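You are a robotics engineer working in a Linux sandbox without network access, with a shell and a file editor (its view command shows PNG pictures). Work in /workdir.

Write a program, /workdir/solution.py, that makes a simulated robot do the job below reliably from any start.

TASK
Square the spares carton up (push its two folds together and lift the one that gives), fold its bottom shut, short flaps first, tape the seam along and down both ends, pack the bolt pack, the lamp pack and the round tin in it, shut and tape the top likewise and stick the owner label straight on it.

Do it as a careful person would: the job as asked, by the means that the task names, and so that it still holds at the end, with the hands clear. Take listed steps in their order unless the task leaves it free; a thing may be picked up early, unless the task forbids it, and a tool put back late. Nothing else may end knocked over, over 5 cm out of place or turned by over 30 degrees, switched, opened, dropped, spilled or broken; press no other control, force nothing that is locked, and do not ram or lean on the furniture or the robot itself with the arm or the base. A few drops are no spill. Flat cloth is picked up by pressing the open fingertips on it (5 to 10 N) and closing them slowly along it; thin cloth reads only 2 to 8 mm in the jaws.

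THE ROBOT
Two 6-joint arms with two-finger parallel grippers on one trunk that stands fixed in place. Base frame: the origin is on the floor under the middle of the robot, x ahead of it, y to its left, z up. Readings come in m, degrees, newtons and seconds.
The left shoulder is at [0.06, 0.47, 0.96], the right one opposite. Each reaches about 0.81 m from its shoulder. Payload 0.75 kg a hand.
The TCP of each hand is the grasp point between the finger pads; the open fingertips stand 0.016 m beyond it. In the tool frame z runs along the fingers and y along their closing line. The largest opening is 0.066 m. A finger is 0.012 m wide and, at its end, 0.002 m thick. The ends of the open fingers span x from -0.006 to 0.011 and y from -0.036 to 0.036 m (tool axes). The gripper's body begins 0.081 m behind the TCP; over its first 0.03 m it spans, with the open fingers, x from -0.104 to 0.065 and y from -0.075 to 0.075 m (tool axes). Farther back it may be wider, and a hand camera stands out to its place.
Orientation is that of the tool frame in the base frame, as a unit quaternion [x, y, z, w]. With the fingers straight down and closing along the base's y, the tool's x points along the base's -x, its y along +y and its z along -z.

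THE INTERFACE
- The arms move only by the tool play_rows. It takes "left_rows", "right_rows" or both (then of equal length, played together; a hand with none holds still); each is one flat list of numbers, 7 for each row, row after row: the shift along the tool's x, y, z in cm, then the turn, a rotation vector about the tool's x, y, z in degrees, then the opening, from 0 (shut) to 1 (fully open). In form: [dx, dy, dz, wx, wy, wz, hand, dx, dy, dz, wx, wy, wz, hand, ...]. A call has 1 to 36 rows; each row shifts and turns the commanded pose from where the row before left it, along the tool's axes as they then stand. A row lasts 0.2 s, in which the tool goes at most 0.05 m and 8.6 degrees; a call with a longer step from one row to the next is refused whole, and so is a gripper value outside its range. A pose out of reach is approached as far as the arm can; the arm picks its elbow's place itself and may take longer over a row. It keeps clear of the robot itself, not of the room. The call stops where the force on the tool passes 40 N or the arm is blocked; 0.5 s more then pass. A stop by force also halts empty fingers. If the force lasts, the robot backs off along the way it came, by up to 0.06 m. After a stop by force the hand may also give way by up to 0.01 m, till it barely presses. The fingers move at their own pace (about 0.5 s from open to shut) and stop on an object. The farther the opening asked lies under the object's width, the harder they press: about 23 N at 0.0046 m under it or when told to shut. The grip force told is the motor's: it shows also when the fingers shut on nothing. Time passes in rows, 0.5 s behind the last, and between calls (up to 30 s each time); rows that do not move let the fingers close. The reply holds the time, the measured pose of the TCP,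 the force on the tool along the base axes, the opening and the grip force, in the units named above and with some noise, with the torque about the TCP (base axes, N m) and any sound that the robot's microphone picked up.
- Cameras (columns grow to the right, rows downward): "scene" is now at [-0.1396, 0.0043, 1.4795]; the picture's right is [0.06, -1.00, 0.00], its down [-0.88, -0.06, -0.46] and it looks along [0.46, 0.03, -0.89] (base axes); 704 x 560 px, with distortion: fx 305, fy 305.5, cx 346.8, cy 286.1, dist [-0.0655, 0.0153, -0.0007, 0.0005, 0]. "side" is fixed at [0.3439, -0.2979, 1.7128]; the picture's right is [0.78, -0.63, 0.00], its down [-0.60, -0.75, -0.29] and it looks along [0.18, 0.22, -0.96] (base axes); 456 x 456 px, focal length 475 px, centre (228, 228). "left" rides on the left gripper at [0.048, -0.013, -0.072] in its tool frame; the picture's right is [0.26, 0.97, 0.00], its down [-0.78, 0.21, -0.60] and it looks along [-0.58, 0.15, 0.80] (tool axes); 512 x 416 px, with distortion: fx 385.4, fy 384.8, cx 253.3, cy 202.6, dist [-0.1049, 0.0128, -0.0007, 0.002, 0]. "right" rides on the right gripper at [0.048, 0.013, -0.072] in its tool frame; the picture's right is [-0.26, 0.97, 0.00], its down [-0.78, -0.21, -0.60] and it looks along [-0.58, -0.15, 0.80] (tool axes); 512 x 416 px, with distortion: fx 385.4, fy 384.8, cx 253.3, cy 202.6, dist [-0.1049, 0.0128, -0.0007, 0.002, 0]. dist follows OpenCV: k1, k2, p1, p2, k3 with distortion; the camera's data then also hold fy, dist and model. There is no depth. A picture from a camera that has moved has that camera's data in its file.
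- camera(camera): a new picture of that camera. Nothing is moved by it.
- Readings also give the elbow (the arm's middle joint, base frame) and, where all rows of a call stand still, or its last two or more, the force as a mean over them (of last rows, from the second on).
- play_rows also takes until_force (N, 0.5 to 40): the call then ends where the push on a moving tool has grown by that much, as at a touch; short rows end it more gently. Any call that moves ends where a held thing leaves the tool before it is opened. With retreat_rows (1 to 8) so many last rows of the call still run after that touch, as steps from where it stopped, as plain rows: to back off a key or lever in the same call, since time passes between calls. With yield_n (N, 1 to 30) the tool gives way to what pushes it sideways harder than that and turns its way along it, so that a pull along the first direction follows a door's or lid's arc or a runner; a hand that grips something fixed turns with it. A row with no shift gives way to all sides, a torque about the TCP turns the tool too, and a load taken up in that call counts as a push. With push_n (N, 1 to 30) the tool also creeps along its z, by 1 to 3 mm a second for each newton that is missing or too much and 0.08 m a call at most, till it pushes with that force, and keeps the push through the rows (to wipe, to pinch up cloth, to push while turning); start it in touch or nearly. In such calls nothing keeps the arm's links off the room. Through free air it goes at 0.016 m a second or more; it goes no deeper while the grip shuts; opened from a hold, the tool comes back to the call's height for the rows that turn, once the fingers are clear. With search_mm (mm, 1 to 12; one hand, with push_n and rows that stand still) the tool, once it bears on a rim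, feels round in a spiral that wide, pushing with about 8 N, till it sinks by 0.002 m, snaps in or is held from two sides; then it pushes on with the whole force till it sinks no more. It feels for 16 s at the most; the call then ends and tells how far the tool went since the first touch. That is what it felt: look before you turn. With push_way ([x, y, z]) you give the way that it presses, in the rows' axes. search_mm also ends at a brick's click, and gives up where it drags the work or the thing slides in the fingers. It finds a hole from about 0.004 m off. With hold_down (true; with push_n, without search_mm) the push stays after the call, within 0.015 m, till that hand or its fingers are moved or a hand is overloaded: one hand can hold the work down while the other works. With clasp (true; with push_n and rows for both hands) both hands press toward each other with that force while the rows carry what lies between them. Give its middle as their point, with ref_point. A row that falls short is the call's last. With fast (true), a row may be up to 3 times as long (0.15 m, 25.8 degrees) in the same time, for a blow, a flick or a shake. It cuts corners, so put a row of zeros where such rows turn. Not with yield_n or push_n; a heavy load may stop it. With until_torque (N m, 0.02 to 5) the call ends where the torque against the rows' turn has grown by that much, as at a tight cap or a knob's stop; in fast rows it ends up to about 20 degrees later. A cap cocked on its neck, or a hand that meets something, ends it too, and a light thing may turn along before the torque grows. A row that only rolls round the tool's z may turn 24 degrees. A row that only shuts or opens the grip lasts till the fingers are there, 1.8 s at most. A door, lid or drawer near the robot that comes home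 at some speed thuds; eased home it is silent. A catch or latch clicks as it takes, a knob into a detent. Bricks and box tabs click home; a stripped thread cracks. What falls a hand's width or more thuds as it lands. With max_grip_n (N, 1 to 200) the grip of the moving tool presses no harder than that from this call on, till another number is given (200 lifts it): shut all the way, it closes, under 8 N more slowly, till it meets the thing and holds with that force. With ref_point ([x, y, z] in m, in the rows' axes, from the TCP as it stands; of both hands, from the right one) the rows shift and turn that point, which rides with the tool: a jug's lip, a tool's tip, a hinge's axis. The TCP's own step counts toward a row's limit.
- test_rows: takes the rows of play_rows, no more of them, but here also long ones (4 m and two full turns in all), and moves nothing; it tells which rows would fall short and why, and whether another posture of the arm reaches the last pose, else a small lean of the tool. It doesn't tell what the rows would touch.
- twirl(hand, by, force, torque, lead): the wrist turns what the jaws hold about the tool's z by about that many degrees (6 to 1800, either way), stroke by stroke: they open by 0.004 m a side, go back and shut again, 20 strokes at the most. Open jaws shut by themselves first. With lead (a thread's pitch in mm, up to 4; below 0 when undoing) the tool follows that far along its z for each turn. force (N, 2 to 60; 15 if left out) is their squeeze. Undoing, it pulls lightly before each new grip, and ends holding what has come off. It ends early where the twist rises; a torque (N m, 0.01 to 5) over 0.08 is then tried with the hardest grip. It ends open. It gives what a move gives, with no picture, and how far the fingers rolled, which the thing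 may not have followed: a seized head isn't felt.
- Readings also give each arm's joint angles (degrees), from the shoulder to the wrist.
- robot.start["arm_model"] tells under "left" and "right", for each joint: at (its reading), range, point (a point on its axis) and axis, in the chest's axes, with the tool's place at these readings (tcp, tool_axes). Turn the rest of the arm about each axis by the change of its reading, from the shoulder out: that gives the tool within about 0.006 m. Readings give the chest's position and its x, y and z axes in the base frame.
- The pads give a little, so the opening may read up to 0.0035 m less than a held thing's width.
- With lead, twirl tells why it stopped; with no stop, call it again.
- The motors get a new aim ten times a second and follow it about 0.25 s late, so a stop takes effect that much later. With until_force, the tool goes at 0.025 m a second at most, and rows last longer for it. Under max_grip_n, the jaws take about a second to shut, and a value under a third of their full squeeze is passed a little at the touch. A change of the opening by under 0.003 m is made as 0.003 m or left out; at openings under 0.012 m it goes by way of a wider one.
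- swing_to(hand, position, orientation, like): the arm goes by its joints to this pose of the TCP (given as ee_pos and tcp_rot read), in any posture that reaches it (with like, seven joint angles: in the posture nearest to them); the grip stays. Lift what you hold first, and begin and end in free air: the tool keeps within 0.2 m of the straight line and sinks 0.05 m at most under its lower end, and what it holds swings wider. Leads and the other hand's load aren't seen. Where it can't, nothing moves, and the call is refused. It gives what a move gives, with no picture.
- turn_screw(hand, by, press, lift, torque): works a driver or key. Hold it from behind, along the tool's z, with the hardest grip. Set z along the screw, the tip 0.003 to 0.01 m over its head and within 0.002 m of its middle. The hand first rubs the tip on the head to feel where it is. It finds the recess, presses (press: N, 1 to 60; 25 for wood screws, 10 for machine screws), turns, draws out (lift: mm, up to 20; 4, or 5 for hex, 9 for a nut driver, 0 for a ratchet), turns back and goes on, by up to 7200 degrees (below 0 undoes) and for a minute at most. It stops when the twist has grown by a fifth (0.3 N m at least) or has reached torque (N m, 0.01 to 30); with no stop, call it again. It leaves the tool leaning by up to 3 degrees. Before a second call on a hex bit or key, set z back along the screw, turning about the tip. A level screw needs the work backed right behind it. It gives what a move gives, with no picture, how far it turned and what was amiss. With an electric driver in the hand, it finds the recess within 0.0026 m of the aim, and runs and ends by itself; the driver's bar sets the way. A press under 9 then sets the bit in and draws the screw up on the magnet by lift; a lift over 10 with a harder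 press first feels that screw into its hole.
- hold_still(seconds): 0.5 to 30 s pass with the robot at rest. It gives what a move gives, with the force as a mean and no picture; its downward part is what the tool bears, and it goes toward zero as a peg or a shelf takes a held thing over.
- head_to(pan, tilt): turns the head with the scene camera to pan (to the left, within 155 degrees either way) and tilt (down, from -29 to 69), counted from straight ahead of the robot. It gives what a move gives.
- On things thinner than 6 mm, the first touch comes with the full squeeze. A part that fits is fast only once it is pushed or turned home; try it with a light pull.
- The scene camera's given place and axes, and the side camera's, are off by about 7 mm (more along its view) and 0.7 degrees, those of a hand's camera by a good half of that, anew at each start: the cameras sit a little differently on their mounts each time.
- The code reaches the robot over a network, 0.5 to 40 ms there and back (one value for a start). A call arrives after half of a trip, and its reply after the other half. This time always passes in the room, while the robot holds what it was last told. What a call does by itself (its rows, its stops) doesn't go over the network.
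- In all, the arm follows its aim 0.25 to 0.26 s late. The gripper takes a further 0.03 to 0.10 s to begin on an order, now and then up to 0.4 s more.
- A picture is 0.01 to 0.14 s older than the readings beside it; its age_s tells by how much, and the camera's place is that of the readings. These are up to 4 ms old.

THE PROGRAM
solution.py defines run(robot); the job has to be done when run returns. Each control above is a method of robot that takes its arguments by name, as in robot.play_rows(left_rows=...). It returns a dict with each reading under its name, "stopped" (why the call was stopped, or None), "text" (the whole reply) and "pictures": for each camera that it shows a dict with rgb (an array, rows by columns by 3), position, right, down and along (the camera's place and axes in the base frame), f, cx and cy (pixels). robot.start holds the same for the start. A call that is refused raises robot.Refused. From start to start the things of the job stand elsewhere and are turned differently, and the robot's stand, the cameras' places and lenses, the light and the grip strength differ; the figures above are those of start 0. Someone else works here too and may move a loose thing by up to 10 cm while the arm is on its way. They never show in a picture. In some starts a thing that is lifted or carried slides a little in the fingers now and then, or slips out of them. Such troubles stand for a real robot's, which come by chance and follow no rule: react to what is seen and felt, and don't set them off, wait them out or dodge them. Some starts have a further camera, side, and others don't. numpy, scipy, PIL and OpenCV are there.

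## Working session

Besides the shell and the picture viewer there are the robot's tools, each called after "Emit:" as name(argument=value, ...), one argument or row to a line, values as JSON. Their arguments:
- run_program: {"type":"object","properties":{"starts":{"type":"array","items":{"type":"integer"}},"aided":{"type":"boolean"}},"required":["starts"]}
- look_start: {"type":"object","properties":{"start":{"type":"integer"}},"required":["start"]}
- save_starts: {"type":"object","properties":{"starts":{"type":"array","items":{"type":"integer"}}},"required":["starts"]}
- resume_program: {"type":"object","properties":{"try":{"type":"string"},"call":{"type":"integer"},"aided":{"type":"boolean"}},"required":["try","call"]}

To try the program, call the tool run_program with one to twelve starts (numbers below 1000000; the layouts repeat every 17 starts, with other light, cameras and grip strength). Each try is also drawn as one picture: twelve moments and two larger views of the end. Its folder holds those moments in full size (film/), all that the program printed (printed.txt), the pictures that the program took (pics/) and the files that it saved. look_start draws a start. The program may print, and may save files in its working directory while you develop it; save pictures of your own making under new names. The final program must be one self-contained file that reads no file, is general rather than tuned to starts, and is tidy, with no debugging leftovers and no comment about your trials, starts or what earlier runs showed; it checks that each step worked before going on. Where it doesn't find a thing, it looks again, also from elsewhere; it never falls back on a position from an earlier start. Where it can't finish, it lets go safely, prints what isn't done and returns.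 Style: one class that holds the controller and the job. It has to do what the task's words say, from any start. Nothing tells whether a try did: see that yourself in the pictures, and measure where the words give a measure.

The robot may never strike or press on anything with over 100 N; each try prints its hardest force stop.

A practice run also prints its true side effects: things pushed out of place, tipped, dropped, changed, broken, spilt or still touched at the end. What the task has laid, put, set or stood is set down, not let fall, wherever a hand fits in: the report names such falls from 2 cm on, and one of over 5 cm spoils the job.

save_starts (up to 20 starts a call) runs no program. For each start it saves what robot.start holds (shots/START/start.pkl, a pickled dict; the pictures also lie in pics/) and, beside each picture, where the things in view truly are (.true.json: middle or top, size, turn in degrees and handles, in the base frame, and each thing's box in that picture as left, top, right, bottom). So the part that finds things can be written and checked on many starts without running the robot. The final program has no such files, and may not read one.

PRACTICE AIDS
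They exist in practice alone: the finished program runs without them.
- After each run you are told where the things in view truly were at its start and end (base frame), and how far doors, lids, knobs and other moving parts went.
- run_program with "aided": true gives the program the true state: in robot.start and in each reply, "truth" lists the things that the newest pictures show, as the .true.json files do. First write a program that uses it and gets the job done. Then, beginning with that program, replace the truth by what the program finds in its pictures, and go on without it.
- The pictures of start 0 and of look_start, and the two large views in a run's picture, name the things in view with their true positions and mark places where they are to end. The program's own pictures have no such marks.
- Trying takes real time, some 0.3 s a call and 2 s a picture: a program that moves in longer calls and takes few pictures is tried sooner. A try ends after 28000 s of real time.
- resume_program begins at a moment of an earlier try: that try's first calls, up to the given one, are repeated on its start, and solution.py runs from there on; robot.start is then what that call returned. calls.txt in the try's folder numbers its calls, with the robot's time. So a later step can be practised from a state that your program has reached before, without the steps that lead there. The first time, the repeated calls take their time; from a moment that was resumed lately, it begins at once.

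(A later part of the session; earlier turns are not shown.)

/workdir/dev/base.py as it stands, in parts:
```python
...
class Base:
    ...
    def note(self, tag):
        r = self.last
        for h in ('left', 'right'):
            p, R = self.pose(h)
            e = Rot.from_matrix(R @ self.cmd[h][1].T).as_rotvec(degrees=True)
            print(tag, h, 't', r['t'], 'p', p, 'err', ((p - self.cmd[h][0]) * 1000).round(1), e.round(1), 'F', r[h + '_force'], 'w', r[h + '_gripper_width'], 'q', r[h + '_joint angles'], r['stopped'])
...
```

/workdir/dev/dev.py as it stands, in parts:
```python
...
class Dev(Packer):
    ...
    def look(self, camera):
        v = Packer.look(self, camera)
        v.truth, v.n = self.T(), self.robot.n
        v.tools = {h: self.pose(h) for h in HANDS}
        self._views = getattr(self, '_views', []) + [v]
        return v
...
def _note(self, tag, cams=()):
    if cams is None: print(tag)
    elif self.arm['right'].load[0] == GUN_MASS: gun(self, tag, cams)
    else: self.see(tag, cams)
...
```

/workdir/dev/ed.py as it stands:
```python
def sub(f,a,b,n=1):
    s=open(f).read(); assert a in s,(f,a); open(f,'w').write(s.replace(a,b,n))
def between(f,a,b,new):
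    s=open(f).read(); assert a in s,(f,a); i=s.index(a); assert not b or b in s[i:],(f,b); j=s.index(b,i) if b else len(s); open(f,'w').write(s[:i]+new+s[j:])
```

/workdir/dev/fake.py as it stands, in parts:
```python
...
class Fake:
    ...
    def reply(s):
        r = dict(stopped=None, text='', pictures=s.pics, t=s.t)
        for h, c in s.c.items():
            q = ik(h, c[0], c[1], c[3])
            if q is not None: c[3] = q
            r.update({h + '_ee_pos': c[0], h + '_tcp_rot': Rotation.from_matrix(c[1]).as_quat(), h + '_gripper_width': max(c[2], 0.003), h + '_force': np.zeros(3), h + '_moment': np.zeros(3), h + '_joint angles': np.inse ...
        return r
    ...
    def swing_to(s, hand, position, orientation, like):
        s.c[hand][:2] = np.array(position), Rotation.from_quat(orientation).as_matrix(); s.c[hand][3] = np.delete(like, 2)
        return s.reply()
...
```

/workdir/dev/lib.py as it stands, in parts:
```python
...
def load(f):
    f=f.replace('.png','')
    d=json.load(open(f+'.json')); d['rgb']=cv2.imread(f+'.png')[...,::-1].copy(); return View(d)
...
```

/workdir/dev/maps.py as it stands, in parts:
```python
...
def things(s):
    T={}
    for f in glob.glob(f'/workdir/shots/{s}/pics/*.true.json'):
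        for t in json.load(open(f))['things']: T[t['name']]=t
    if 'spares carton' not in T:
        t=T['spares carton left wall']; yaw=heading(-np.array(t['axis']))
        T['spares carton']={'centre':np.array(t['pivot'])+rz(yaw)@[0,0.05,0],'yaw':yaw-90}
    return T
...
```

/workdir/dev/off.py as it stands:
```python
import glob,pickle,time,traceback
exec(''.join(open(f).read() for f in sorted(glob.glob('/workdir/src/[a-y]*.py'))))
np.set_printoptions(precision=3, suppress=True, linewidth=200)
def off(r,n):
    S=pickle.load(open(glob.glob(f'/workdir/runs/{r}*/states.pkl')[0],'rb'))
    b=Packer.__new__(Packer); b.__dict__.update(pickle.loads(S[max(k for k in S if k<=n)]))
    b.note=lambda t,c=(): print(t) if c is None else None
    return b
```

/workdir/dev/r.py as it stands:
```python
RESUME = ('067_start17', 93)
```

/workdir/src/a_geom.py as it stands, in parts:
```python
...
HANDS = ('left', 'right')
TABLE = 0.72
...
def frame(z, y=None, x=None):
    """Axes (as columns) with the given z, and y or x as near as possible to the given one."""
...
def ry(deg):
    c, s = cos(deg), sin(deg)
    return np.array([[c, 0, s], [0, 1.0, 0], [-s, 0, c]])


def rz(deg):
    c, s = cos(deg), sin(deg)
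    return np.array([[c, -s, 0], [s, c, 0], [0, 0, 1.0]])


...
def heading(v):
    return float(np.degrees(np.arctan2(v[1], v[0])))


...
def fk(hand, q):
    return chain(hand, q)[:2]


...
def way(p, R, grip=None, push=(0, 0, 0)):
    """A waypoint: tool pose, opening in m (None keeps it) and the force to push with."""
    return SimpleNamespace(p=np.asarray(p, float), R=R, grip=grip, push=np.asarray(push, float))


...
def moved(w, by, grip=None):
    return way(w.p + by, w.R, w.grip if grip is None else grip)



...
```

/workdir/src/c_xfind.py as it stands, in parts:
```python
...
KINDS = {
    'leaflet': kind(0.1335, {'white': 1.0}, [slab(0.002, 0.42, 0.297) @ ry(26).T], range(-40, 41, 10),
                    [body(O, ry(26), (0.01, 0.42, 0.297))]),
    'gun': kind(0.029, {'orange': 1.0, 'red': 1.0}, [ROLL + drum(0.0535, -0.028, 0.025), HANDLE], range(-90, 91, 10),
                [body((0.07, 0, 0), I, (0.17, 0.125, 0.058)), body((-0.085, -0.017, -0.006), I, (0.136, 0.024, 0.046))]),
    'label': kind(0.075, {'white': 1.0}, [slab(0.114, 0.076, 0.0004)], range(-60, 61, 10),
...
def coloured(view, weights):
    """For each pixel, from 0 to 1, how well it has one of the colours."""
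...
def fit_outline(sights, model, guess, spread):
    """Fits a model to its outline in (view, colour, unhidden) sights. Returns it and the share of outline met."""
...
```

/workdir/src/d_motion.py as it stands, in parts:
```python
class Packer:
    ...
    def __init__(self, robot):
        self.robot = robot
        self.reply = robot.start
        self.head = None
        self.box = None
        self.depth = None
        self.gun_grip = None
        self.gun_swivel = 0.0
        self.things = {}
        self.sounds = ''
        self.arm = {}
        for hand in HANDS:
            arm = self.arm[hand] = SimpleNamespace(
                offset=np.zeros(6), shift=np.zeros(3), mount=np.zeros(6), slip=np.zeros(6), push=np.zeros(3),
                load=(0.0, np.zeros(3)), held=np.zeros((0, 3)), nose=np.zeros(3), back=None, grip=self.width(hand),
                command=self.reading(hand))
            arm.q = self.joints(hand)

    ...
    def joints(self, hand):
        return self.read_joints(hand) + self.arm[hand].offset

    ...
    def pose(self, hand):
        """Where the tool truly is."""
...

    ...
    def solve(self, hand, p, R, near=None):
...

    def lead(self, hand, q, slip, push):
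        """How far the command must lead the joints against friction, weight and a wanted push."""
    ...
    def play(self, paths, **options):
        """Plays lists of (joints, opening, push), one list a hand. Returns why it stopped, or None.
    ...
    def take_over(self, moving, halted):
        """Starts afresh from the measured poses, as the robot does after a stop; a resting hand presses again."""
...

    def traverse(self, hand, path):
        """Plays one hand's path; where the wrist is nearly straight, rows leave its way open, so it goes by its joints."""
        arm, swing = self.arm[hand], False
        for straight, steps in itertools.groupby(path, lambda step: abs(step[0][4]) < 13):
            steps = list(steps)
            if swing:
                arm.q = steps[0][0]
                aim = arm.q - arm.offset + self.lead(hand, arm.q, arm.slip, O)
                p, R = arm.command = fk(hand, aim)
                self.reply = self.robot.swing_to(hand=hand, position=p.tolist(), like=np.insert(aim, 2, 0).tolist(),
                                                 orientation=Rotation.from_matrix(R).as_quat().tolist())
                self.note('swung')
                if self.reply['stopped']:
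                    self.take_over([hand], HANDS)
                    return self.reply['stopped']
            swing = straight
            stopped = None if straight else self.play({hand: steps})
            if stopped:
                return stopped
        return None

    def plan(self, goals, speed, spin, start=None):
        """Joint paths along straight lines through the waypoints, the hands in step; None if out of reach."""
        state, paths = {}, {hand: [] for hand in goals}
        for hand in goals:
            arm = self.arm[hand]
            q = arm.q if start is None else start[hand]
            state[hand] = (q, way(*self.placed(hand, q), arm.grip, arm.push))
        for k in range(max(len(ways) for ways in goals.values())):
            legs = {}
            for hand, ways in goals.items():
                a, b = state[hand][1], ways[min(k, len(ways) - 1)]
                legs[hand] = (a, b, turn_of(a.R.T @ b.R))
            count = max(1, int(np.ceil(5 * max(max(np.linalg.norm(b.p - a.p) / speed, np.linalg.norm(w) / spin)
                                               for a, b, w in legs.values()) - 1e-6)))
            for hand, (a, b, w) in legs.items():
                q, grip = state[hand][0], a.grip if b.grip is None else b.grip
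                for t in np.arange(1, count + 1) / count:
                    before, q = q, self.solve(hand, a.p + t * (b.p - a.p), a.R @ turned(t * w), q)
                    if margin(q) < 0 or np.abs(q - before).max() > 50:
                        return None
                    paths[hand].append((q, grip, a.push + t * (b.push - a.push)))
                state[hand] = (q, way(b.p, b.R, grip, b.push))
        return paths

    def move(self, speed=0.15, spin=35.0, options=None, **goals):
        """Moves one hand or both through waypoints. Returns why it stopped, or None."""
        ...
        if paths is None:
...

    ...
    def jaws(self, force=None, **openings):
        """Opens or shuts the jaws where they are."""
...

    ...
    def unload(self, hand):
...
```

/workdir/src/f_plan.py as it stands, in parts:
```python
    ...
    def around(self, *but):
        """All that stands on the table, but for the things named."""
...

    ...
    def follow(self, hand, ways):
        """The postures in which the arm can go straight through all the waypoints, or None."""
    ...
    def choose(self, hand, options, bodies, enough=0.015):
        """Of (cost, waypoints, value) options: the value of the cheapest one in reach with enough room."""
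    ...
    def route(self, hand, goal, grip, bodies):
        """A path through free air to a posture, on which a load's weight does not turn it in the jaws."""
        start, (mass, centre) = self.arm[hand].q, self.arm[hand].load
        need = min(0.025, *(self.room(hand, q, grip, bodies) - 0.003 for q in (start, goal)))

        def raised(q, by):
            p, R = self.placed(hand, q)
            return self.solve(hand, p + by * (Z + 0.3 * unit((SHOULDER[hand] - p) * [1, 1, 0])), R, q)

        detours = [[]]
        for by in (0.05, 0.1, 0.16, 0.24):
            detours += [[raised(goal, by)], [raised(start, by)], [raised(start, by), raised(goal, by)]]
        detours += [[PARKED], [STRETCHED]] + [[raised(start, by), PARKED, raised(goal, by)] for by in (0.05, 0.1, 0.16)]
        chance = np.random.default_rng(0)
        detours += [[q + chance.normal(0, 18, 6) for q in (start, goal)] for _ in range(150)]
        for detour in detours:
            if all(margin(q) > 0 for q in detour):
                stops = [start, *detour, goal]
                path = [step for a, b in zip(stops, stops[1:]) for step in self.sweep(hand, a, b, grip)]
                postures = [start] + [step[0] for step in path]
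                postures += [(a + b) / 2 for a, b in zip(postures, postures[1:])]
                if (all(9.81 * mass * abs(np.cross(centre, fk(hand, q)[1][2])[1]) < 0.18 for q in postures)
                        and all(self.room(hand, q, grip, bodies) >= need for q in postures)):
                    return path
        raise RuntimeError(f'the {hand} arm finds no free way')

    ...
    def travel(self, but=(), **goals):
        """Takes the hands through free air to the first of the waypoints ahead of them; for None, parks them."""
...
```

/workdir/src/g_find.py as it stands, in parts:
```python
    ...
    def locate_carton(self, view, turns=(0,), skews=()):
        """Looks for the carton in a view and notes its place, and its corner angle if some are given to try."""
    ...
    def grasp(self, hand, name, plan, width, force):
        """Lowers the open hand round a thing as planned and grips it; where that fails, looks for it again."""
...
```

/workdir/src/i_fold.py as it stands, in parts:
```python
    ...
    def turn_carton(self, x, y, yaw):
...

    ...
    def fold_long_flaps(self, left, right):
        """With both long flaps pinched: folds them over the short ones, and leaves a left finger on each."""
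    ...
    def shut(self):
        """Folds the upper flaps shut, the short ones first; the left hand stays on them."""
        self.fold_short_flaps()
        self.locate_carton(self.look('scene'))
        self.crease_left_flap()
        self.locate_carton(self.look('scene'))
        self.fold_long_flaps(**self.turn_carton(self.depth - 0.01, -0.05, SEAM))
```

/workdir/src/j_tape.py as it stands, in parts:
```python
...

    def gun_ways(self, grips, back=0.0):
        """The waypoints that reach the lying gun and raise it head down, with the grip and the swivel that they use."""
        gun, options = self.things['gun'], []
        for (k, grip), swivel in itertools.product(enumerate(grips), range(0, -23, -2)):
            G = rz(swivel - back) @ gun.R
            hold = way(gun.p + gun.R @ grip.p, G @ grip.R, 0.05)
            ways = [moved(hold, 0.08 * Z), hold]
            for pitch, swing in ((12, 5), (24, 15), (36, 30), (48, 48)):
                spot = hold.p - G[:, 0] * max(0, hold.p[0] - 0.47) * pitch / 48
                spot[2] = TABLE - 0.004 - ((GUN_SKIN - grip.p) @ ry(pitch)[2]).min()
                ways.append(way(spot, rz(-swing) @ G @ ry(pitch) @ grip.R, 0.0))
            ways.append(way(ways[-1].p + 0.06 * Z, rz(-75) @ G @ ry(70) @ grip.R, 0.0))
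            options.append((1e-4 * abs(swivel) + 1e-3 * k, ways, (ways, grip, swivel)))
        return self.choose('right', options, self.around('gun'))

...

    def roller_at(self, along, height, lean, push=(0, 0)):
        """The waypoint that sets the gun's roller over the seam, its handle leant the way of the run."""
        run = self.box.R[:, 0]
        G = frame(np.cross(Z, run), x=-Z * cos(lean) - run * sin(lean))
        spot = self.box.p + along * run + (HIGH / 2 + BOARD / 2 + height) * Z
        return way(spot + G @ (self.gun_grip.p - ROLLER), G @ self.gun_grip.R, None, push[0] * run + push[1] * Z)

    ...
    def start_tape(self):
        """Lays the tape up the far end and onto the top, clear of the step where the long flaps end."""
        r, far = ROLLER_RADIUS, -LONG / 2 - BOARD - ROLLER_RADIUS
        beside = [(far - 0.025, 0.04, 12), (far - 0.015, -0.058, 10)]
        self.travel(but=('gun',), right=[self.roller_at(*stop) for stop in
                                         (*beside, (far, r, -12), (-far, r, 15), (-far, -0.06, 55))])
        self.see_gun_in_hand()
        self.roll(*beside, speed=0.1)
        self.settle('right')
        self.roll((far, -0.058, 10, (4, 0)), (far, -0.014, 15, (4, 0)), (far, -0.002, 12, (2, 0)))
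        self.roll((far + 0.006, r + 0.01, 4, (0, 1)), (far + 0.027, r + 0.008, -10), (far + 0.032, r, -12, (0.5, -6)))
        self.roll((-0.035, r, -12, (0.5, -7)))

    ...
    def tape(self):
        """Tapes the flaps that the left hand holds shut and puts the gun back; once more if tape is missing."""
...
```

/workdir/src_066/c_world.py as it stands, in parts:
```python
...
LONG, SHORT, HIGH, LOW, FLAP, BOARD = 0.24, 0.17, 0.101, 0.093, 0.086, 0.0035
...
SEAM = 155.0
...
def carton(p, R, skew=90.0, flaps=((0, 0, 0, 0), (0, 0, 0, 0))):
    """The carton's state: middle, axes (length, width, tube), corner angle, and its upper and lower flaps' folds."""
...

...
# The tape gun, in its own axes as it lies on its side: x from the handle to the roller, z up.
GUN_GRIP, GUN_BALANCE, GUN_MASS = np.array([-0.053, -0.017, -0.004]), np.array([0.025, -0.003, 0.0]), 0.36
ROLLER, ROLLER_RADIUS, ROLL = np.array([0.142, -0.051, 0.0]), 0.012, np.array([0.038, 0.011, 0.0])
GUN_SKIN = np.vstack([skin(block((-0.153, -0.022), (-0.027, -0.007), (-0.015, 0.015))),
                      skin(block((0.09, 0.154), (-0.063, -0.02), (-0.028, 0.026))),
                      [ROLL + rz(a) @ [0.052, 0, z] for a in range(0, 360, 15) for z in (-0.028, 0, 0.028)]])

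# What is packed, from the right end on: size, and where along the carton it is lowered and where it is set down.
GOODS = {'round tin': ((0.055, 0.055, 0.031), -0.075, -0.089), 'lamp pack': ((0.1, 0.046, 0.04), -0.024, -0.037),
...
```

```bash
cd /workdir && cp -r src src_070 && python3 - <<'E'
exec(open('dev/ed.py').read())
f='src/j_tape.py'
between(f,"    def gun_ways(self","    def roller_at(",'''    def gun_ways(self, spot, tilts, held=None):
        """The waypoints that reach the lying gun by a spot of its handle and raise it head down, and the tilt used.

        The fingers lean along the handle, so that they can keep it from twisting. `held` is their tilt in the air."""
        gun, options = self.things['gun'], []
        for k, tilt in enumerate(tilts):
            hold = way(gun.p + gun.R @ spot, gun.R @ gun_grip(spot, tilt).R, 0.05)
            ways = [moved(hold, 0.08 * Z), hold]
            for pitch, swing, over in ((12, 0, 0), (24, 5, 0), (36, 15, 0), (48, 30, 0), (60, 45, 0), (80, 70, 0.05)):
                grip = gun_grip(spot, np.interp(pitch, (0, 36), (tilt, held or tilt)))
                p = hold.p - gun.R[:, 0] * max(0, hold.p[0] - 0.47) * min(1, pitch / 60)
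                p[2] = TABLE - 0.004 + over - ((GUN_SKIN - spot) @ ry(pitch)[2]).min()
                ways.append(way(p, rz(-swing) @ gun.R @ ry(pitch) @ grip.R, 0.0))
            options.append((1e-3 * k, ways, (ways, tilt)))
        return self.choose('right', options, self.around('gun'), 0.008)

    def carry_gun(self, spot, tilt):
        """Notes how the hand sits on the gun."""
        arm = self.arm['right']
        grip = self.gun_grip = gun_grip(spot, tilt)
        arm.load = (GUN_MASS, (GUN_BALANCE - grip.p) @ grip.R)
        arm.held, arm.nose = (GUN_SKIN - grip.p) @ grip.R, (ROLLER - grip.p) @ grip.R

    def take_gun(self):
        tilts = (28, 24, 20) if self.box.p[2] > TABLE + HIGH else (36, 32, 28)
        ways, tilt = self.grasp('right', 'gun', lambda: self.gun_ways(GUN_GRIP, tilts), 0.022, 200)
        self.locate_carton(self.look('scene'))
        self.carry_gun(GUN_GRIP, tilt)
        self.move(right=ways[2:], speed=0.08)

    def see_gun_in_hand(self):
        """Looks how the gun has settled in the jaws."""
        (p, R), grip, view = self.pose('right'), self.gun_grip, self.look('scene')

        def model(x):
            return [p + (part - x[:3]) @ gun_grip(x[:3], x[3]).R @ R.T for part in KINDS['gun'].parts]

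        sight = (view, coloured(view, KINDS['gun'].colours), view.free)
        x, quality = max((fit_outline([sight], model, [*grip.p, grip.tilt + more], (0.008, 0.001, 0.004, 8))
                          for more in (5, 15, -5)), key=lambda fit: fit[1])
        self.note(f'  gun in hand {(x * [1000, 1000, 1000, 1]).round(1)} q {quality:.2f}', None)
        if quality > 0.4:
            self.carry_gun(x[:3], x[3])
        self.note('in hand')

    def put_gun_back(self):
        ways, _ = self.gun_ways(self.gun_grip.p, (28, 24, 20), self.gun_grip.tilt)
        self.travel(but=('gun',), right=ways[:1:-1])
        self.move(right=ways[-2:1:-1] + [moved(ways[1], 0, 0.0)], speed=0.08)
        self.unload('right')
        self.jaws(right=0.05)
        self.move(right=ways[0])

''')
sub(f,"beside = [(far - 0.025, 0.04, 12), (far - 0.015, -0.058, 10)]","beside = [(far - 0.02, 0.035, 24), (far - 0.02, -0.005, 16), (far - 0.015, -0.058, 10)]")
f='src/c_world.py'
sub(f,"np.array([-0.053, -0.017, -0.004])","np.array([-0.047, -0.017, -0.008])")
sub(f,"# What is packed",'''
def gun_grip(spot, tilt):
    """The hand on the gun's handle, in the gun's axes, its fingers leant so far toward the roller."""
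    return SimpleNamespace(p=np.array(spot), R=ry(-tilt) @ frame(-Z, -Y), tilt=tilt)


# What is packed''')
f='src/d_motion.py'
sub(f,"        self.gun_swivel = 0.0\n","")
between(f,"    def traverse(self","    def plan(self",'''    def swing_to(self, hand, q):
        """Goes to a posture by the robot's own way. Returns why it stopped, or None."""
        arm = self.arm[hand]
        aim = q - arm.offset + self.lead(hand, q, arm.slip, O)
        p, R = fk(hand, aim)
        self.reply = self.robot.swing_to(hand=hand, position=p.tolist(), like=np.insert(aim, 2, 0).tolist(),
                                         orientation=Rotation.from_matrix(R).as_quat().tolist())
        arm.q, arm.command = q, (p, R)
        self.note('swung')
        if self.reply['stopped']:
            self.take_over([hand], HANDS)
        return self.reply['stopped']

    def traverse(self, hand, path):
        """Plays one hand's path; where the wrist is nearly straight, rows leave its way open, so it goes by its joints."""
        skipped = []
        for straight, steps in itertools.groupby(path, lambda step: abs(step[0][4]) < 13):
            steps = list(steps)
            if straight:
                skipped = steps
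                continue
            try:
                stopped = skipped and self.swing_to(hand, steps[0][0])
            except self.robot.Refused:
                stopped = self.play({hand: skipped})
            stopped = stopped or self.play({hand: steps})
            if stopped:
                return stopped
        return None

''')
E
cat > /tmp/a.py <<'E'
exec(open('/workdir/dev/off.py').read())
for r,n in (('070_start34',120),('070_start37',105),('070_start39',120),('070_start41',115),('070_start43',105),('070_start46',110)):
    b=off(r,n); print(r,b.things['gun'].p,round(heading(b.things['gun'].R[:,0])),b.things['lamp pack'].p)
    for g in (None,[.488,-.413,3],[.65,-.37,12],[.65,-.41,-12]):
      if g:
        if r[-2:]!='34': continue
        b.things['gun']=way((g[0],g[1],.749),rz(g[2])); b.things.pop('lamp pack',0)
      for tl,held in (((28,24,20),None),((36,32,28),None),((28,24,20),50)):
        try:
            w,t=b.gun_ways(GUN_GRIP,tl,held); Q=np.array(b.follow('right',w)); print('   ',g,t,held,Q.min(0).round(),Q.max(0).round())
        except RuntimeError as e: print('   ',g,tl,held,e)
E
timeout 300 python3 /tmp/a.py | paste - - | cut -c1-230 | head -50
```

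```text
070_start34 [ 0.655 -0.372  0.749] 0 [ 0.376 -0.319  0.74 ]	chose right room 0.0080 cost 0.0000
    None 28 None [  -8.   27.   76.  -16.   17. -167.] [  10.   44.   92.   44.   97. -124.]	chose right room 0.0080 cost 0.0020
    None 28 None [  -8.   27.   76.  -16.   17. -167.] [  10.   44.   92.   44.   97. -124.]	chose right room 0.0080 cost 0.0000
    None 28 50 [  -2.   19.   86.  -16.   17. -161.] [  13.   44.   99.   28.   87. -116.]	    [0.488, -0.413, 3] (28, 24, 20) None the right arm does not reach the work
    [0.488, -0.413, 3] (36, 32, 28) None the right arm does not reach the work	    [0.488, -0.413, 3] (28, 24, 20) 50 the right arm does not reach the work
    [0.65, -0.37, 12] (28, 24, 20) None the right arm does not reach the work	    [0.65, -0.37, 12] (36, 32, 28) None the right arm does not reach the work
    [0.65, -0.37, 12] (28, 24, 20) 50 the right arm does not reach the work	chose right room 0.0080 cost 0.0000
    [0.65, -0.41, -12] 28 None [ -10.   22.   79.  -31.   19. -154.] [   9.   43.   94.   49.   88. -120.]	chose right room 0.0080 cost 0.0000
    [0.65, -0.41, -12] 36 None [  -8.   20.   85.  -72.   14. -149.] [ 10.  43. 100.  42.  85. -90.]	chose right room 0.0080 cost 0.0000
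    [0.65, -0.41, -12] 28 50 [  -3.   16.   91.  -31.   19. -143.] [  12.   43.   98.   30.   80. -108.]	070_start37 [ 0.574 -0.369  0.749] 9 [ 0.351 -0.353  0.74 ]
    None (28, 24, 20) None the right arm does not reach the work	    None (36, 32, 28) None the right arm does not reach the work
    None (28, 24, 20) 50 the right arm does not reach the work	070_start39 [ 0.564 -0.371  0.749] 9 [ 0.375 -0.319  0.74 ]
    None (28, 24, 20) None the right arm does not reach the work	    None (36, 32, 28) None the right arm does not reach the work
    None (28, 24, 20) 50 the right arm does not reach the work	070_start41 [ 0.529 -0.361  0.749] 3 [ 0.298 -0.36   0.74 ]
    None (28, 24, 20) None the right arm does not reach the work	    None (36, 32, 28) None the right arm does not reach the work
    None (28, 24, 20) 50 the right arm does not reach the work	070_start43 [ 0.574 -0.37   0.749] 9 [ 0.386 -0.319  0.74 ]
    None (28, 24, 20) None the right arm does not reach the work	    None (36, 32, 28) None the right arm does not reach the work
    None (28, 24, 20) 50 the right arm does not reach the work	070_start46 [ 0.625 -0.374  0.749] 15 [ 0.397 -0.314  0.74 ]
    None (28, 24, 20) None the right arm does not reach the work	    None (36, 32, 28) None the right arm does not reach the work
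    None (28, 24, 20) 50 the right arm does not reach the work	
```

```bash
cd /workdir && python3 - <<'E'
exec(open('dev/ed.py').read())
f='src/j_tape.py'
between(f,"    def gun_ways(self","    def carry_gun(",'''    def gun_ways(self, spot, tilts, held=None, back=0.0):
        """The waypoints that reach the lying gun by a spot of its handle and raise it head down, with tilt and swivel.

        The fingers lean along the handle, so that they can keep it from twisting. `held` is their tilt in the air."""
        gun, options = self.things['gun'], []
        for (k, tilt), swivel in itertools.product(enumerate(tilts), range(0, -23, -2)):
            G = rz(swivel - back) @ gun.R
            hold = way(gun.p + gun.R @ spot, G @ gun_grip(spot, tilt).R, 0.05)
            ways = [moved(hold, 0.08 * Z), hold]
            for pitch, swing, over in ((12, 3, 0), (24, 10, 0), (36, 22, 0), (48, 38, 0), (60, 55, 0), (80, 80, 0.05)):
                grip = gun_grip(spot, np.interp(pitch, (0, 36), (tilt, held or tilt)))
                p = hold.p - G[:, 0] * max(0, hold.p[0] - 0.47) * min(1, pitch / 60)
                p[2] = TABLE - 0.004 + over - ((GUN_SKIN - spot) @ ry(pitch)[2]).min()
                ways.append(way(p, rz(-swing) @ G @ ry(pitch) @ grip.R, 0.0))
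            options.append((1e-4 * abs(swivel) + 1e-3 * k, ways, (ways, tilt, swivel)))
        return self.choose('right', options, self.around('gun'), 0.008)

''')
sub(f,"ways, tilt = self.grasp","ways, tilt, _ = self.grasp")
sub(f,"ways, _ = self.gun_ways(self.gun_grip.p, (28, 24, 20), self.gun_grip.tilt)","ways, tilt, self.gun_swivel = self.gun_ways(self.gun_grip.p, (28, 24, 20), self.gun_grip.tilt, self.gun_swivel)")
sub(f,"""        self.move(right=ways[0])

""","""        self.move(right=ways[0])
        G = ways[1].R @ gun_grip(O, tilt).R.T
        self.things['gun'] = way(ways[1].p - G @ self.gun_grip.p, G)

""")
sub('src/d_motion.py',"        self.gun_grip = None\n","        self.gun_grip = None\n        self.gun_swivel = 0.0\n")
E
cat > /tmp/a.py <<'E'
exec(open('/workdir/dev/off.py').read())
b=off('070_start34',120); b.things.pop('lamp pack'); b.note=lambda *a:0
for x in (.47,.52,.57,.62,.66):
  for y,yaw in ((-.41,-10),(-.41,12),(-.37,0),(-.37,16)):
      b.things['gun']=way((x,y,.749),rz(yaw)); s=f'{x} {y} {yaw}: '
      for tl,held in (((28,24,20),None),((36,32,28),None),((28,24,20),50)):
        try:
            w,t,sw=b.gun_ways(GUN_GRIP,tl,held); Q=np.array(b.follow('right',w)); s+=f' | t{t} sw{sw} {Q[0,3:].round().astype(int).tolist()} {Q[1,3:].round().astype(int).tolist()}'.replace(',','')
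        except RuntimeError as e: s+=' | none'
      print(s)
E
timeout 500 python3 /tmp/a.py
```

```text
0.47 -0.41 -10:  | t28 sw-12 [-55 22 -91] [-99 18 -44] | t36 sw-8 [-90 21 -58] [-127 26 -18] | t28 sw-6 [-55 18 -98] [-111 15 -39]
0.47 -0.41 12:  | none | none | none
0.47 -0.37 0:  | t28 sw-16 [-53 21 -94] [-98 17 -47] | t36 sw-12 [-90 20 -60] [-128 26 -19] | t28 sw-10 [-53 17 -101] [-110 15 -42]
0.47 -0.37 16:  | none | none | none
0.52 -0.41 -10:  | t28 sw-8 [-45 21 -108] [-85 14 -66] | t36 sw-6 [-82 18 -72] [-122 21 -30] | t28 sw-6 [-44 19 -111] [-88 13 -65]
0.52 -0.41 12:  | none | none | none
0.52 -0.37 0:  | t28 sw-12 [-43 20 -112] [-84 14 -70] | t36 sw-10 [-82 17 -74] [-124 20 -30] | t28 sw-12 [-43 20 -112] [-84 14 -70]
0.52 -0.37 16:  | t20 sw-22 [-14 26 -150] [-28 14 -136] | none | t20 sw-22 [-14 26 -150] [-28 14 -136]
0.57 -0.41 -10:  | t28 sw-4 [-33 21 -126] [-62 13 -96] | t36 sw-4 [-69 17 -90] [-111 17 -46] | t28 sw-4 [-33 21 -126] [-62 13 -96]
0.57 -0.41 12:  | t24 sw-22 [-17 24 -149] [-31 13 -134] | none | t24 sw-22 [-17 24 -149] [-31 13 -134]
0.57 -0.37 0:  | t28 sw-10 [-32 22 -128] [-59 13 -99] | t36 sw-10 [-66 17 -93] [-109 16 -49] | t28 sw-10 [-32 22 -128] [-59 13 -99]
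0.57 -0.37 16:  | t24 sw-20 [-15 24 -153] [-27 13 -140] | none | t24 sw-20 [-15 24 -153] [-27 13 -140]
0.62 -0.41 -10:  | t28 sw0 [-22 24 -143] [-37 15 -127] | t36 sw-2 [-51 17 -111] [-91 13 -71] | t28 sw0 [-22 24 -143] [-37 15 -127]
0.62 -0.41 12:  | t28 sw-20 [-17 23 -152] [-30 13 -138] | t28 sw-20 [-17 23 -152] [-30 13 -138] | t28 sw-20 [-17 23 -152] [-30 13 -138]
0.62 -0.37 0:  | t28 sw-2 [-16 23 -153] [-28 13 -140] | t36 sw-10 [-50 18 -111] [-85 14 -75] | t28 sw-2 [-16 23 -153] [-28 13 -140]
0.62 -0.37 16:  | t28 sw-18 [-14 23 -157] [-24 13 -146] | t28 sw-18 [-14 23 -157] [-24 13 -146] | t28 sw-18 [-14 23 -157] [-24 13 -146]
0.66 -0.41 -10:  | t28 sw0 [-18 29 -148] [-26 20 -139] | t36 sw-2 [-40 20 -124] [-66 14 -96] | t28 sw0 [-18 29 -148] [-26 20 -139]
0.66 -0.41 12:  | t28 sw-16 [-9 27 -164] [-14 18 -159] | t32 sw-20 [-20 22 -150] [-33 14 -135] | t28 sw-16 [-9 27 -164] [-14 18 -159]
0.66 -0.37 0:  | t28 sw0 [-10 28 -162] [-16 18 -156] | t36 sw-8 [-38 20 -127] [-63 14 -101] | t28 sw0 [-10 28 -162] [-16 18 -156]
0.66 -0.37 16:  | t28 sw-16 [-9 28 -165] [-13 19 -160] | t32 sw-18 [-16 22 -156] [-27 13 -144] | t28 sw-16 [-9 28 -165] [-13 19 -160]
```

```bash
cd /workdir && python3 - <<'E'
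exec(open('dev/ed.py').read())
f='src/j_tape.py'
between(f,"    def gun_ways(self","    def carry_gun(",'''    def gun_ways(self, spot, held, back=0.0):
        """The waypoints that reach the lying gun by a spot of its handle and raise it on its head, and the hand's swivel.

        On the way to the third one the gun turns in the jaws, until the fingers lean along the handle by `held`."""
        gun, options = self.things['gun'], []
        for tilt, swivel in itertools.product((0, 6, 12, 20), range(0, -23, -2)):
            G = rz(swivel - back) @ gun.R
            hold = way(gun.p + gun.R @ spot, G @ gun_grip(spot, tilt).R, 0.05)
            ways = [moved(hold, 0.08 * Z), hold]
            for share, over in ((0, 0), (0.33, 0), (0.67, 0), (1, 0), (1.4, 0.05)):
                pitch = held - tilt + share * (64 - held + tilt)
                p = hold.p - G[:, 0] * max(0, hold.p[0] - 0.47) * min(1, pitch / 64)
                p[2] = TABLE - 0.002 + over - ((GUN_SKIN - spot) @ ry(pitch)[2]).min()
                ways.append(way(p, rz(-50 * share) @ G @ ry(pitch) @ gun_grip(spot, held).R, 0.0))
            options.append((1e-4 * abs(swivel) + 2e-4 * tilt, ways, (ways, swivel)))
        return self.choose('right', options, self.around('gun'), 0.008)

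''')
between(f,"    def take_gun(self","    def see_gun_in_hand(",'''    def take_gun(self):
        """Takes the gun with the fingers leant along its handle, so that they can keep it from twisting."""
        ways, _ = self.grasp('right', 'gun', lambda: self.gun_ways(GUN_GRIP, GUN_TILT), 0.022, 10)
        self.locate_carton(self.look('scene'))
        self.arm['right'].load = (GUN_MASS / 2, O)
        self.move(right=ways[2], speed=0.06)
        self.note('raised')
        self.jaws(200, right=0.0)
        self.carry_gun(GUN_GRIP, GUN_TILT)
        self.note('regripped')
        self.move(right=ways[3:], speed=0.08)
        self.note('lifted')

''')
between(f,"    def put_gun_back(self","    def roller_at(",'''    def put_gun_back(self):
        ways, self.gun_swivel = self.gun_ways(self.gun_grip.p, self.gun_grip.tilt, self.gun_swivel)
        self.travel(but=('gun',), right=ways[:1:-1])
        self.move(right=ways[-2:1:-1], speed=0.08)
        self.note('on its head')
        self.unload('right')
        self.move(right=moved(ways[1], 0, 0.0), speed=0.06, options={'max_grip_n': 10})
        self.note('laid')
        self.jaws(200, right=0.05)
        self.move(right=ways[0])
        G = rz(heading(np.cross(Z, ways[1].R[:, 1])))
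        self.things['gun'] = way(ways[1].p - G @ self.gun_grip.p, G)

''')
sub('src/c_world.py',"ROLLER, ROLLER_RADIUS, ROLL =","GUN_TILT = 37.0\nROLLER, ROLLER_RADIUS, ROLL =")
sub('src/f_plan.py',"[1]) < 0.18 for q","[1]) < 0.13 for q")
E
cat > /tmp/a.py <<'E'
exec(open('/workdir/dev/off.py').read())
b=off('070_start34',120); b.things.pop('lamp pack'); b.note=lambda *a:0
for x in (.47,.56,.66):
  for y,yaw in ((-.41,-10),(-.41,12),(-.37,0),(-.37,16)):
      b.things['gun']=way((x,y,.749),rz(yaw)); s=f'{x} {y} {yaw}: '
      for held in (37,50):
        try:
            w,sw=b.gun_ways(GUN_GRIP,held); Q=np.array(b.follow('right',w)); s+=f' | t{np.degrees(np.arccos(-w[1].R[2,2])):.0f} sw{sw} h{heading(np.cross(Z,w[1].R[:,1])):.0f} {Q[1,3:].round().astype(int).tolist()} {Q[-1].round().astype(int).tolist()}'.replace(',','')
        except RuntimeError as e: s+=' | none'
      print(s)
r=ROLLER_RADIUS; far=-LONG/2-BOARD-r; near=-far
def stops(L): return [(far - 0.02, 0.035, 24), (far - 0.02, -0.005, 16), (far - 0.015, -0.058, 10),(far,-.002,12),(far + 0.006, r + 0.01, 4), (far + 0.027, r + 0.008, -10),(far+.032,r,-12),(-.035,r,-12),(near-.042,r,6),(near-.02,r,15),(near,r,35),(near+.007,.002,L),(near,-.053,L),(near,-.057,35),(near+.05,.04,20)]
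for tilt in (33,37,42,47):
  b.carry_gun(GUN_GRIP,tilt)
  for hd,x,y in ((155,.44,-.05),(155,.425,-.05),(155,.41,-.05)):
    out=[]
    for z in (.856,.772):
      b.box=carton([x,y,z],rz(hd),90,[[90]*4,[0]*4])
      Q=[b.solve('right',w.p,w.R) for w in [b.roller_at(*s) for s in stops(55)]]
      out.append(' '.join('--' if q is None else f'{q[2]:.0f}' for q in Q[:7]))
    print(tilt,x,' ; '.join(out))
E
timeout 500 python3 /tmp/a.py
```

```text
0.47 -0.41 -10:  | t0 sw0 h-10 [0 33 -162] [-10 10 103 35 83 -120] | t0 sw0 h-10 [0 33 -162] [-2 6 104 20 76 -108]
0.47 -0.41 12:  | t0 sw-20 h-8 [0 34 -167] [-12 13 99 34 86 -122] | t0 sw-20 h-8 [0 34 -167] [-5 8 101 19 78 -112]
0.47 -0.37 0:  | t0 sw-2 h-2 [0 34 -165] [-5 13 99 35 86 -121] | t0 sw-2 h-2 [0 34 -165] [3 8 101 19 77 -110]
0.47 -0.37 16:  | t0 sw-20 h-4 [0 35 -165] [-7 13 98 35 86 -121] | t0 sw-20 h-4 [0 35 -165] [1 9 100 19 78 -110]
0.56 -0.41 -10:  | t0 sw0 h-10 [0 46 -164] [-8 19 90 36 85 -116] | t0 sw0 h-10 [0 46 -164] [-1 15 91 20 79 -106]
0.56 -0.41 12:  | t0 sw-22 h-10 [0 47 -166] [-10 19 90 35 87 -117] | t0 sw-22 h-10 [0 47 -166] [-3 15 91 19 79 -108]
0.56 -0.37 0:  | t0 sw-4 h-4 [0 47 -166] [-4 20 88 35 87 -117] | t0 sw-4 h-4 [0 47 -166] [3 16 89 19 80 -107]
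0.56 -0.37 16:  | t0 sw-22 h-6 [0 47 -165] [-6 20 89 35 87 -117] | t0 sw-22 h-6 [0 47 -165] [1 16 90 19 80 -107]
0.66 -0.41 -10:  | t0 sw0 h-10 [0 64 -165] [-6 19 91 36 84 -114] | t0 sw0 h-10 [0 64 -165] [1 15 91 20 78 -103]
0.66 -0.41 12:  | t0 sw-22 h-10 [0 65 -167] [-8 19 90 36 86 -116] | t0 sw-22 h-10 [0 65 -167] [-1 15 91 20 79 -106]
0.66 -0.37 0:  | t0 sw-6 h-6 [0 65 -165] [-3 20 89 36 85 -114] | t0 sw-6 h-6 [0 65 -165] [4 16 90 20 79 -104]
0.66 -0.37 16:  | t0 sw-22 h-6 [0 67 -167] [-4 20 89 36 86 -116] | t0 sw-22 h-6 [0 67 -167] [3 16 90 20 79 -106]
33 0.44 72 70 73 69 56 42 43 ; 85 82 81 81 71 60 60
33 0.425 76 75 77 73 61 50 51 ; 89 86 85 85 75 65 65
33 0.41 80 79 81 78 66 56 57 ; 92 89 89 89 80 71 71
37 0.44 69 67 69 65 50 32 34 ; 83 79 79 78 67 54 55
37 0.425 73 71 74 70 56 42 44 ; 86 83 83 82 72 61 61
37 0.41 76 75 78 74 61 50 51 ; 89 87 87 86 76 66 66
42 0.44 63 61 64 59 41 -- -- ; 79 75 75 74 62 47 47
42 0.425 68 66 69 64 49 29 31 ; 82 79 79 78 67 54 54
42 0.41 72 70 74 69 55 40 42 ; 86 83 83 82 72 60 61
47 0.44 58 55 59 53 28 -- -- ; 74 71 71 69 55 37 37
47 0.425 62 60 64 58 39 -- -- ; 78 75 75 74 61 46 46
47 0.41 66 65 69 63 46 25 28 ; 82 79 80 78 66 53 54
```

```bash
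cd /workdir && python3 - <<'E'
exec(open('dev/ed.py').read())
sub('src/i_fold.py',"self.turn_carton(self.depth - 0.01, -0.05, SEAM)","self.turn_carton(0.418, -0.05, SEAM)")
f='src/j_tape.py'
sub(f,"""        ways, _ = self.grasp('right', 'gun', lambda: self.gun_ways(GUN_GRIP, GUN_TILT), 0.022, 10)
""","""        tilt = 34 if self.box.p[2] > TABLE + HIGH else 39
        ways, _ = self.grasp('right', 'gun', lambda: self.gun_ways(GUN_GRIP, tilt), 0.022, 10)
""")
sub(f,"self.carry_gun(GUN_GRIP, GUN_TILT)","self.carry_gun(GUN_GRIP, tilt)")
sub('src/c_world.py',"GUN_TILT = 37.0\n","")
sub('dev/dev.py',"    elif self.arm['right'].load[0] == GUN_MASS: gun(self, tag, cams)","    elif self.arm['right'].load[0] > .1 and self.gun_grip or tag == 'laid': gun(self, tag, cams)")
E
python3 dev/t.py 070_start37 70 100 | cut -c1-140 | grep -v "q 0" | head -20; sed -n 70,100p runs/070_start37/calls.txt | tr '\n' ';'
```

```text
== 070_start37
#73 pinched L[451 78 972]e[-2 2 0]F[-5 5 -1]w2 R[447 -167 973]e[-2 0 1]F[2 2 3]w3
#77 seen L[436 110 1025]e[-4 3 -2]F[-10 9 -4]w40 R[438 -134 1025]e[-2 3 -2]F[-9 -10 -6]w40 | C[439 -16 856] h90 r0 t0 s91
#80 folded L[441 69 890]e[4 5 1]F[-6 8 3]w56 R[436 -88 887]e[-2 0 -2]F[-6 -5 2]w56 lb128 rb128
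#85 squeezed L[447 114 895]e[-3 -1 2]F[8 -9 1]w6 | C[434 -8 856] h92 r-0 t0 s92 lb172 rb66
#93 pinched L[527 91 973]e[3 1 0]F[10 -5 1]w3 R[353 -74 982]e[3 0 6]F[4 6 7]w3 | C[438 -2 857] h90 r0 t0 s92 lb107
#98 held L[383 76 1031]e[1 3 4]F[0 -1 -4]w40 R[475 -150 919]e[1 2 6]F[4 4 11]w25 | C[439 -51 856] h155 r0 t0 s92 lb95 rb91
70 128.1 s camera;71 129.3 s play_rows;72 130.7 s play_rows;73 132.0 s play_rows;74 138.4 s play_rows;75 139.5 s play_rows;76 140.5 s play_rows;77 140.5 s camera;78 144.7 s play_rows;79 144.8 s camera;80 150.0 s play_rows;81 152.0 s play_rows;82 152.0 s camera;83 155.9 s play_rows;84 160.4 s play_rows;85 161.4 s play_rows;86 164.6 s play_rows;87 164.6 s camera;88 168.7 s play_rows;89 168.7 s camera;90 170.0 s play_rows;91 170.7 s play_rows;92 172.1 s play_rows;93 173.4 s play_rows;94 176.4 s play_rows;95 178.4 s play_rows;96 179.3 s play_rows;97 180.5 s play_rows;98 182.4 s play_rows;99 184.7 s play_rows;100 185.4 s play_rows;
```

```bash
cd /workdir && cat > dev/x.py <<'E'
def main(b):
    b.gun_grip = gun_grip(GUN_GRIP, 34)
    b.locate_carton(b.look('scene'))
    b.fold_long_flaps(**b.turn_carton(0.418, -0.05, SEAM))
    gaps = b.tape_gaps
    b.tape_gaps = lambda: gaps() and []
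    b.tape()
QUIET = True
E
echo "RESUME = ('070_start37', 86)" > dev/r.py; ./mk dev/x.py dev/r.py
cat > dev/g.sh <<'E'
#!/bin/bash
# gun log
sed -n '/gripped/,$p' /workdir/runs/$1*/printed.txt | grep -v "^ *$\|q 0.[7-9].* c \|^chose" | sed -E 's/ L\[[^R]*R\[/ R[/; s/\| C.*//; s/pitch,twist//; s/ M \[[^,]*,[^,]*,/ M[/' | tr '\n' '~' | sed -E 's/~ +roller/ ro/g; s/~/\n/g; s/  +/ /g; s/, / /g' | cut -c1-170
E
chmod +x dev/g.sh
```

```text
(no output)
```

Emit:
resume_program(
  try="070_start37",
  call=86,
  aided=true,
)

```text
start 37: the program ran to its end; ended at 290 s after 65 calls; force stops 0; side effects: none; picture: runs/071_start37/film.png
truly, at the start (base frame, m): spares carton middle [0.495, 0.05, 0.722], turned -90.0 degrees; bolt pack middle [0.435, 0.268, 0.737], turned -21.0 degrees; spares carton inside top [0.45, 0.05, 0.808], turned -90.0 degrees; lamp pack middle [0.35, -0.357, 0.74], turned -79.0 degrees; round tin middle [0.387, 0.455, 0.735], turned 65.0 degrees; owner label middle [0.535, 0.265, 0.795], turned -90.0 degrees; spares carton back bottom flap middle [0.401, -0.12, 0.732], turned to 0.0 degrees (shut 90.0, open 0.0); spares carton front bottom flap middle [0.401, 0.05, 0.722], turned to 0.0 degrees (shut 90.0, open 0.0); spares carton left bottom flap middle [0.405, 0.085, 0.729], turned to 0.0 degrees (shut 90.0, open 0.0); label feeder middle [0.561, 0.265, 0.757], turned -90.0 degrees; spares carton back wall middle [0.495, -0.12, 0.732], turned to 178.0 degrees (shut 90.0, open 0.0); spares carton left wall middle [0.495, 0.085, 0.729], turned to 2.0 degrees (shut 90.0, open 0.0); spares carton back top flap middle [0.589, -0.12, 0.732], turned to 0.0 degrees (shut 90.0, open 0.0); spares carton left top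 flap middle [0.585, 0.085, 0.729], turned to 0.0 degrees (shut 90.0, open 0.0); spares carton front top flap middle [0.589, 0.05, 0.722], turned to 0.0 degrees (shut 90.0, open 0.0)
truly, at the end (base frame, m): spares carton middle [0.379, -0.122, 0.856], turned -23.0 degrees; bolt pack middle [0.435, 0.268, 0.737], turned -21.0 degrees; spares carton inside top [0.412, -0.041, 0.901], turned -23.0 degrees; lamp pack middle [0.35, -0.357, 0.74], turned -79.0 degrees; round tin middle [0.387, 0.455, 0.735], turned 65.0 degrees; owner label middle [0.535, 0.265, 0.795], turned -90.0 degrees; spares carton right wall middle [0.528, -0.089, 0.856], turned to 87.7 degrees (shut 90.0, open 0.0); spares carton right bottom flap middle [0.488, -0.071, 0.903], turned to 90.3 degrees (shut 90.0, open 0.0); spares carton front bottom flap middle [0.395, -0.082, 0.907], turned to 90.3 degrees (shut 90.0, open 0.0); spares carton right top flap middle [0.528, -0.09, 0.767], turned to -0.1 degrees (shut 90.0, open 0.0); spares carton back bottom flap middle [0.435, -0.004, 0.907], turned to 90.3 degrees (shut 90.0, open 0.0); spares carton back wall middle [0.451, 0.036, 0.856], turned to 92.3 degrees (shut 90.0, open 0.0); spares carton front top flap middle [0.379, -0.121, 0.763], turned to 0.3 degrees (shut 90.0, open 0.0); spares carton left bottom flap middle [0.342, -0.014, 0.9], turned to 94.7 degrees (shut 90.0, open 0.0); spares carton back top flap middle [0.451, 0.035, 0.763], turned to 1.5 degrees (shut 90.0, open 0.0); red tape gun middle [0.571, -0.376, 0.749], turned -7.0 degrees
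truly, parts that move: spares carton back bottom flap turns from 90 (shut) to 0 (open) degrees: 0 at the start, -9.8 to 90.3 on the way, 90.3 at the end; spares carton front bottom flap turns from 90 (shut) to 0 (open) degrees: 0 at the start, -0.2 to 90.4 on the way, 90.3 at the end; spares carton left bottom flap turns from 90 (shut) to 0 (open) degrees: 0 at the start, -0.7 to 172 on the way, 94.7 at the end; spares carton back wall turns from 90 (shut) to 0 (open) degrees: 178 at the start, 84.6 to 178 on the way, 92.3 at the end; spares carton left wall turns from 90 (shut) to 0 (open) degrees: 2 at the start, 2 to 95.4 on the way, 87.7 at the end; spares carton back top flap turns from 90 (shut) to 0 (open) degrees: 0 at the start, -1.2 to 6.1 on the way, 1.5 at the end; spares carton left top flap turns from 90 (shut) to 0 (open) degrees: 0 at the start, -1.3 to 0 on the way, -1.2 at the end; spares carton front top flap turns from 90 (shut) to 0 (open) degrees: 0 at the start, -1.7 to 3.3 on the way, 0.3 at the end
```

```bash
cd /workdir && dev/g.sh 071 | head -70
```

```text
#115 gripped R[531 -390 741]e[0 0 0]F[-1 -1 3]w25 
 carton by scene: C[422 -54 856] h157 r0 t0 s90 q 0.88
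#117 raised R[499 -391 846]e[1 -3 -1]F[7 1 -6]w23 ro [-363 261 -168] grip [-49 -14 -5] [0.5 1.4] lean 54 M[ 0.07] w 0.0232 10.3
#118 regripped R[498 -391 846]e[0 -2 -1]F[10 2 -5]w23 ro [-362 262 -168] grip [-49 -13 -5] [0.8 1.5] lean 53 M[ -0.11] w 0.0229 20.5
#119 lifted R[470 -390 969]e[0 -3 2]F[11 0 -5]w22 ro [-171 348 -130] grip [-53 -14 -12] [5.2 -0.3] lean 5 M[ 0.02] w 0.0218 18.1
 gun in hand [-46.6 -17.1 -9.2 40.2] q 0.80
#121 in hand R[526 -89 1136]e[0 0 6]F[2 1 -8]w22 ro [-162 -15 38] grip [-52 -21 -13] [-0.9 -0.3] lean 24 M[ -0.26] w 0.0218 17.6
#122 [-0.151 -0.058 10. ] R[566 -110 1043]e[1 -7 0]F[1 1 0]w22 ro [-156 13 -62] grip [-52 -19 -13] [-1.2 -0.6] lean 10 M[ -0.19] w 0.0218 18.1
#125 [-0.136 -0.002 12. ] R[540 -88 1097]e[-5 6 -1]F[-10 -7 -9]w22 ro [-139 0 -9] grip [-53 -20 -13] [-0.1 2.6] lean 14 M[ 0.36] w 0.0224 19.3
 #126 heard: rip
#126 [-0.104 0.012 -12. ] R[587 -111 1093]e[0 1 -6]F[5 2 8]w23 ro [-84 2 10] grip [-51 -21 -14] [0.2 -6.0] lean -19 M[ -0.76] w 0.0232 21.1
 #127 heard: rip rip
#127 [-0.035 0.012 -12. ] R[522 -85 1090]e[-2 1 -8]F[12 5 5]w24 ro [-12 4 11] grip [-49 -20 -13] [0.8 -7.6] lean -20 M[ -0.53] w 0.0236 20.8
 #129 heard: rip rip rip
#129 [0.116 0.012 15. ] R[301 8 1101]e[-3 3 -11]F[5 8 -2]w23 ro [137 -9 -1] grip [-49 -22 -12] [5.0 -5.9] lean 8 M[ -0.18] w 0.0232 21.0
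#130 [0.143 -0.009 55. ] R[167 65 1037]e[-2 3 1]F[1 1 -1]w23 ro [154 -15 -20] grip [-50 -24 -11] [5.0 -5.8] lean 49 M[ -0.37] w 0.0232 20.3
#131 [0.136 -0.01 55. ] R[183 58 1034]e[8 -1 -1]F[-3 12 -5]w24 ro [137 -8 -23] grip [-50 -23 -12] [4.2 -6.9] lean 49 M[ -0.54] w 0.0236 20.9
#132 [0.136 -0.007 55. ] R[183 59 1036]e[7 0 -1]F[-4 0 -10]w24 ro [136 -7 -21] grip [-51 -23 -12] [3.5 -7.1] lean 49 M[ -0.67] w 0.0235 20.8
#133 [0.136 -0.012 55. ] R[184 59 1032]e[8 0 -1]F[-3 3 0]w24 ro [137 -5 -26] grip [-51 -22 -12] [2.8 -7.6] lean 49 M[ -0.87] w 0.0238 21.0
#134 [0.136 -0.006 55. ] R[189 58 1038]e[14 -1 0]F[-3 1 -9]w24 ro [135 2 -23] grip [-51 -22 -12] [0.8 -9.4] lean 47 M[ -0.79] w 0.0245 21.0
#135 [0.136 -0.053 52. ] R[196 53 999]e[13 -3 0]F[-3 2 0]w24 ro [137 6 -68] grip [-50 -22 -12] [0.4 -9.7] lean 44 M[ -0.51] w 0.0244 21.1
#136 [0.136 -0.057 45. ] R[210 48 1012]e[11 -1 3]F[-2 10 -5]w24 ro [142 2 -68] grip [-50 -22 -12] [0.2 -9.7] lean 37 M[ -0.28] w 0.0244 21.4
#137 [0.136 -0.057 40. ] R[219 43 1021]e[7 0 3]F[-2 11 -4]w24 ro [148 4 -66] grip [-50 -22 -12] [-0.6 -9.7] lean 32 M[ -0.33] w 0.0244 21.5
#138 [0.138 -0.057 35. ] R[229 39 1029]e[6 1 4]F[-3 10 -4]w24 ro [151 4 -63] grip [-50 -21 -12] [-1.0 -9.2] lean 28 M[ -0.31] w 0.0244 20.8
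#139 [0.14 -0.057 30. ] R[239 35 1037]e[3 1 5]F[-4 10 -4]w24 ro [157 4 -60] grip [-50 -21 -12] [-0.9 -9.6] lean 23 M[ -0.31] w 0.0244 21.1
 #140 heard: snap
#140 [0.186 0.04 20. ] R[222 41 1141]e[-2 3 3]F[-1 0 -9]w24 ro [208 -14 38] grip [-50 -22 -13] [4.9 -7.7] lean 12 M[ -0.13] w 0.0239 20.6
#143 on its head R[492 -388 869]e[0 0 7]F[8 1 -2]w23 ro [-350 289 -161] grip [-53 -13 -8] [2.7 -5.5] lean 47 M[ -0.3] w 0.0233 21.5
#144 laid R[529 -390 743]e[-2 1 3]F[-10 -1 8]w22 ro [-413 250 -168] grip [-40 -14 -6] [-39.0 0.7] lean 89 M[ -0.13] w 0.0223 8.4
 carton by scene: C[416 -39 856] h158 r0 t0 s91 q 0.91
#148 seen R[528 -391 819]e[-3 0 -1]F[0 0 -4]w50 
 tape the seam [0.57 0.57 0.58 0.63]
 tape the near end [0.02 0.03 0.03 0.12]
 tape the far end [0.01 0.01 0.02 0.05]
```

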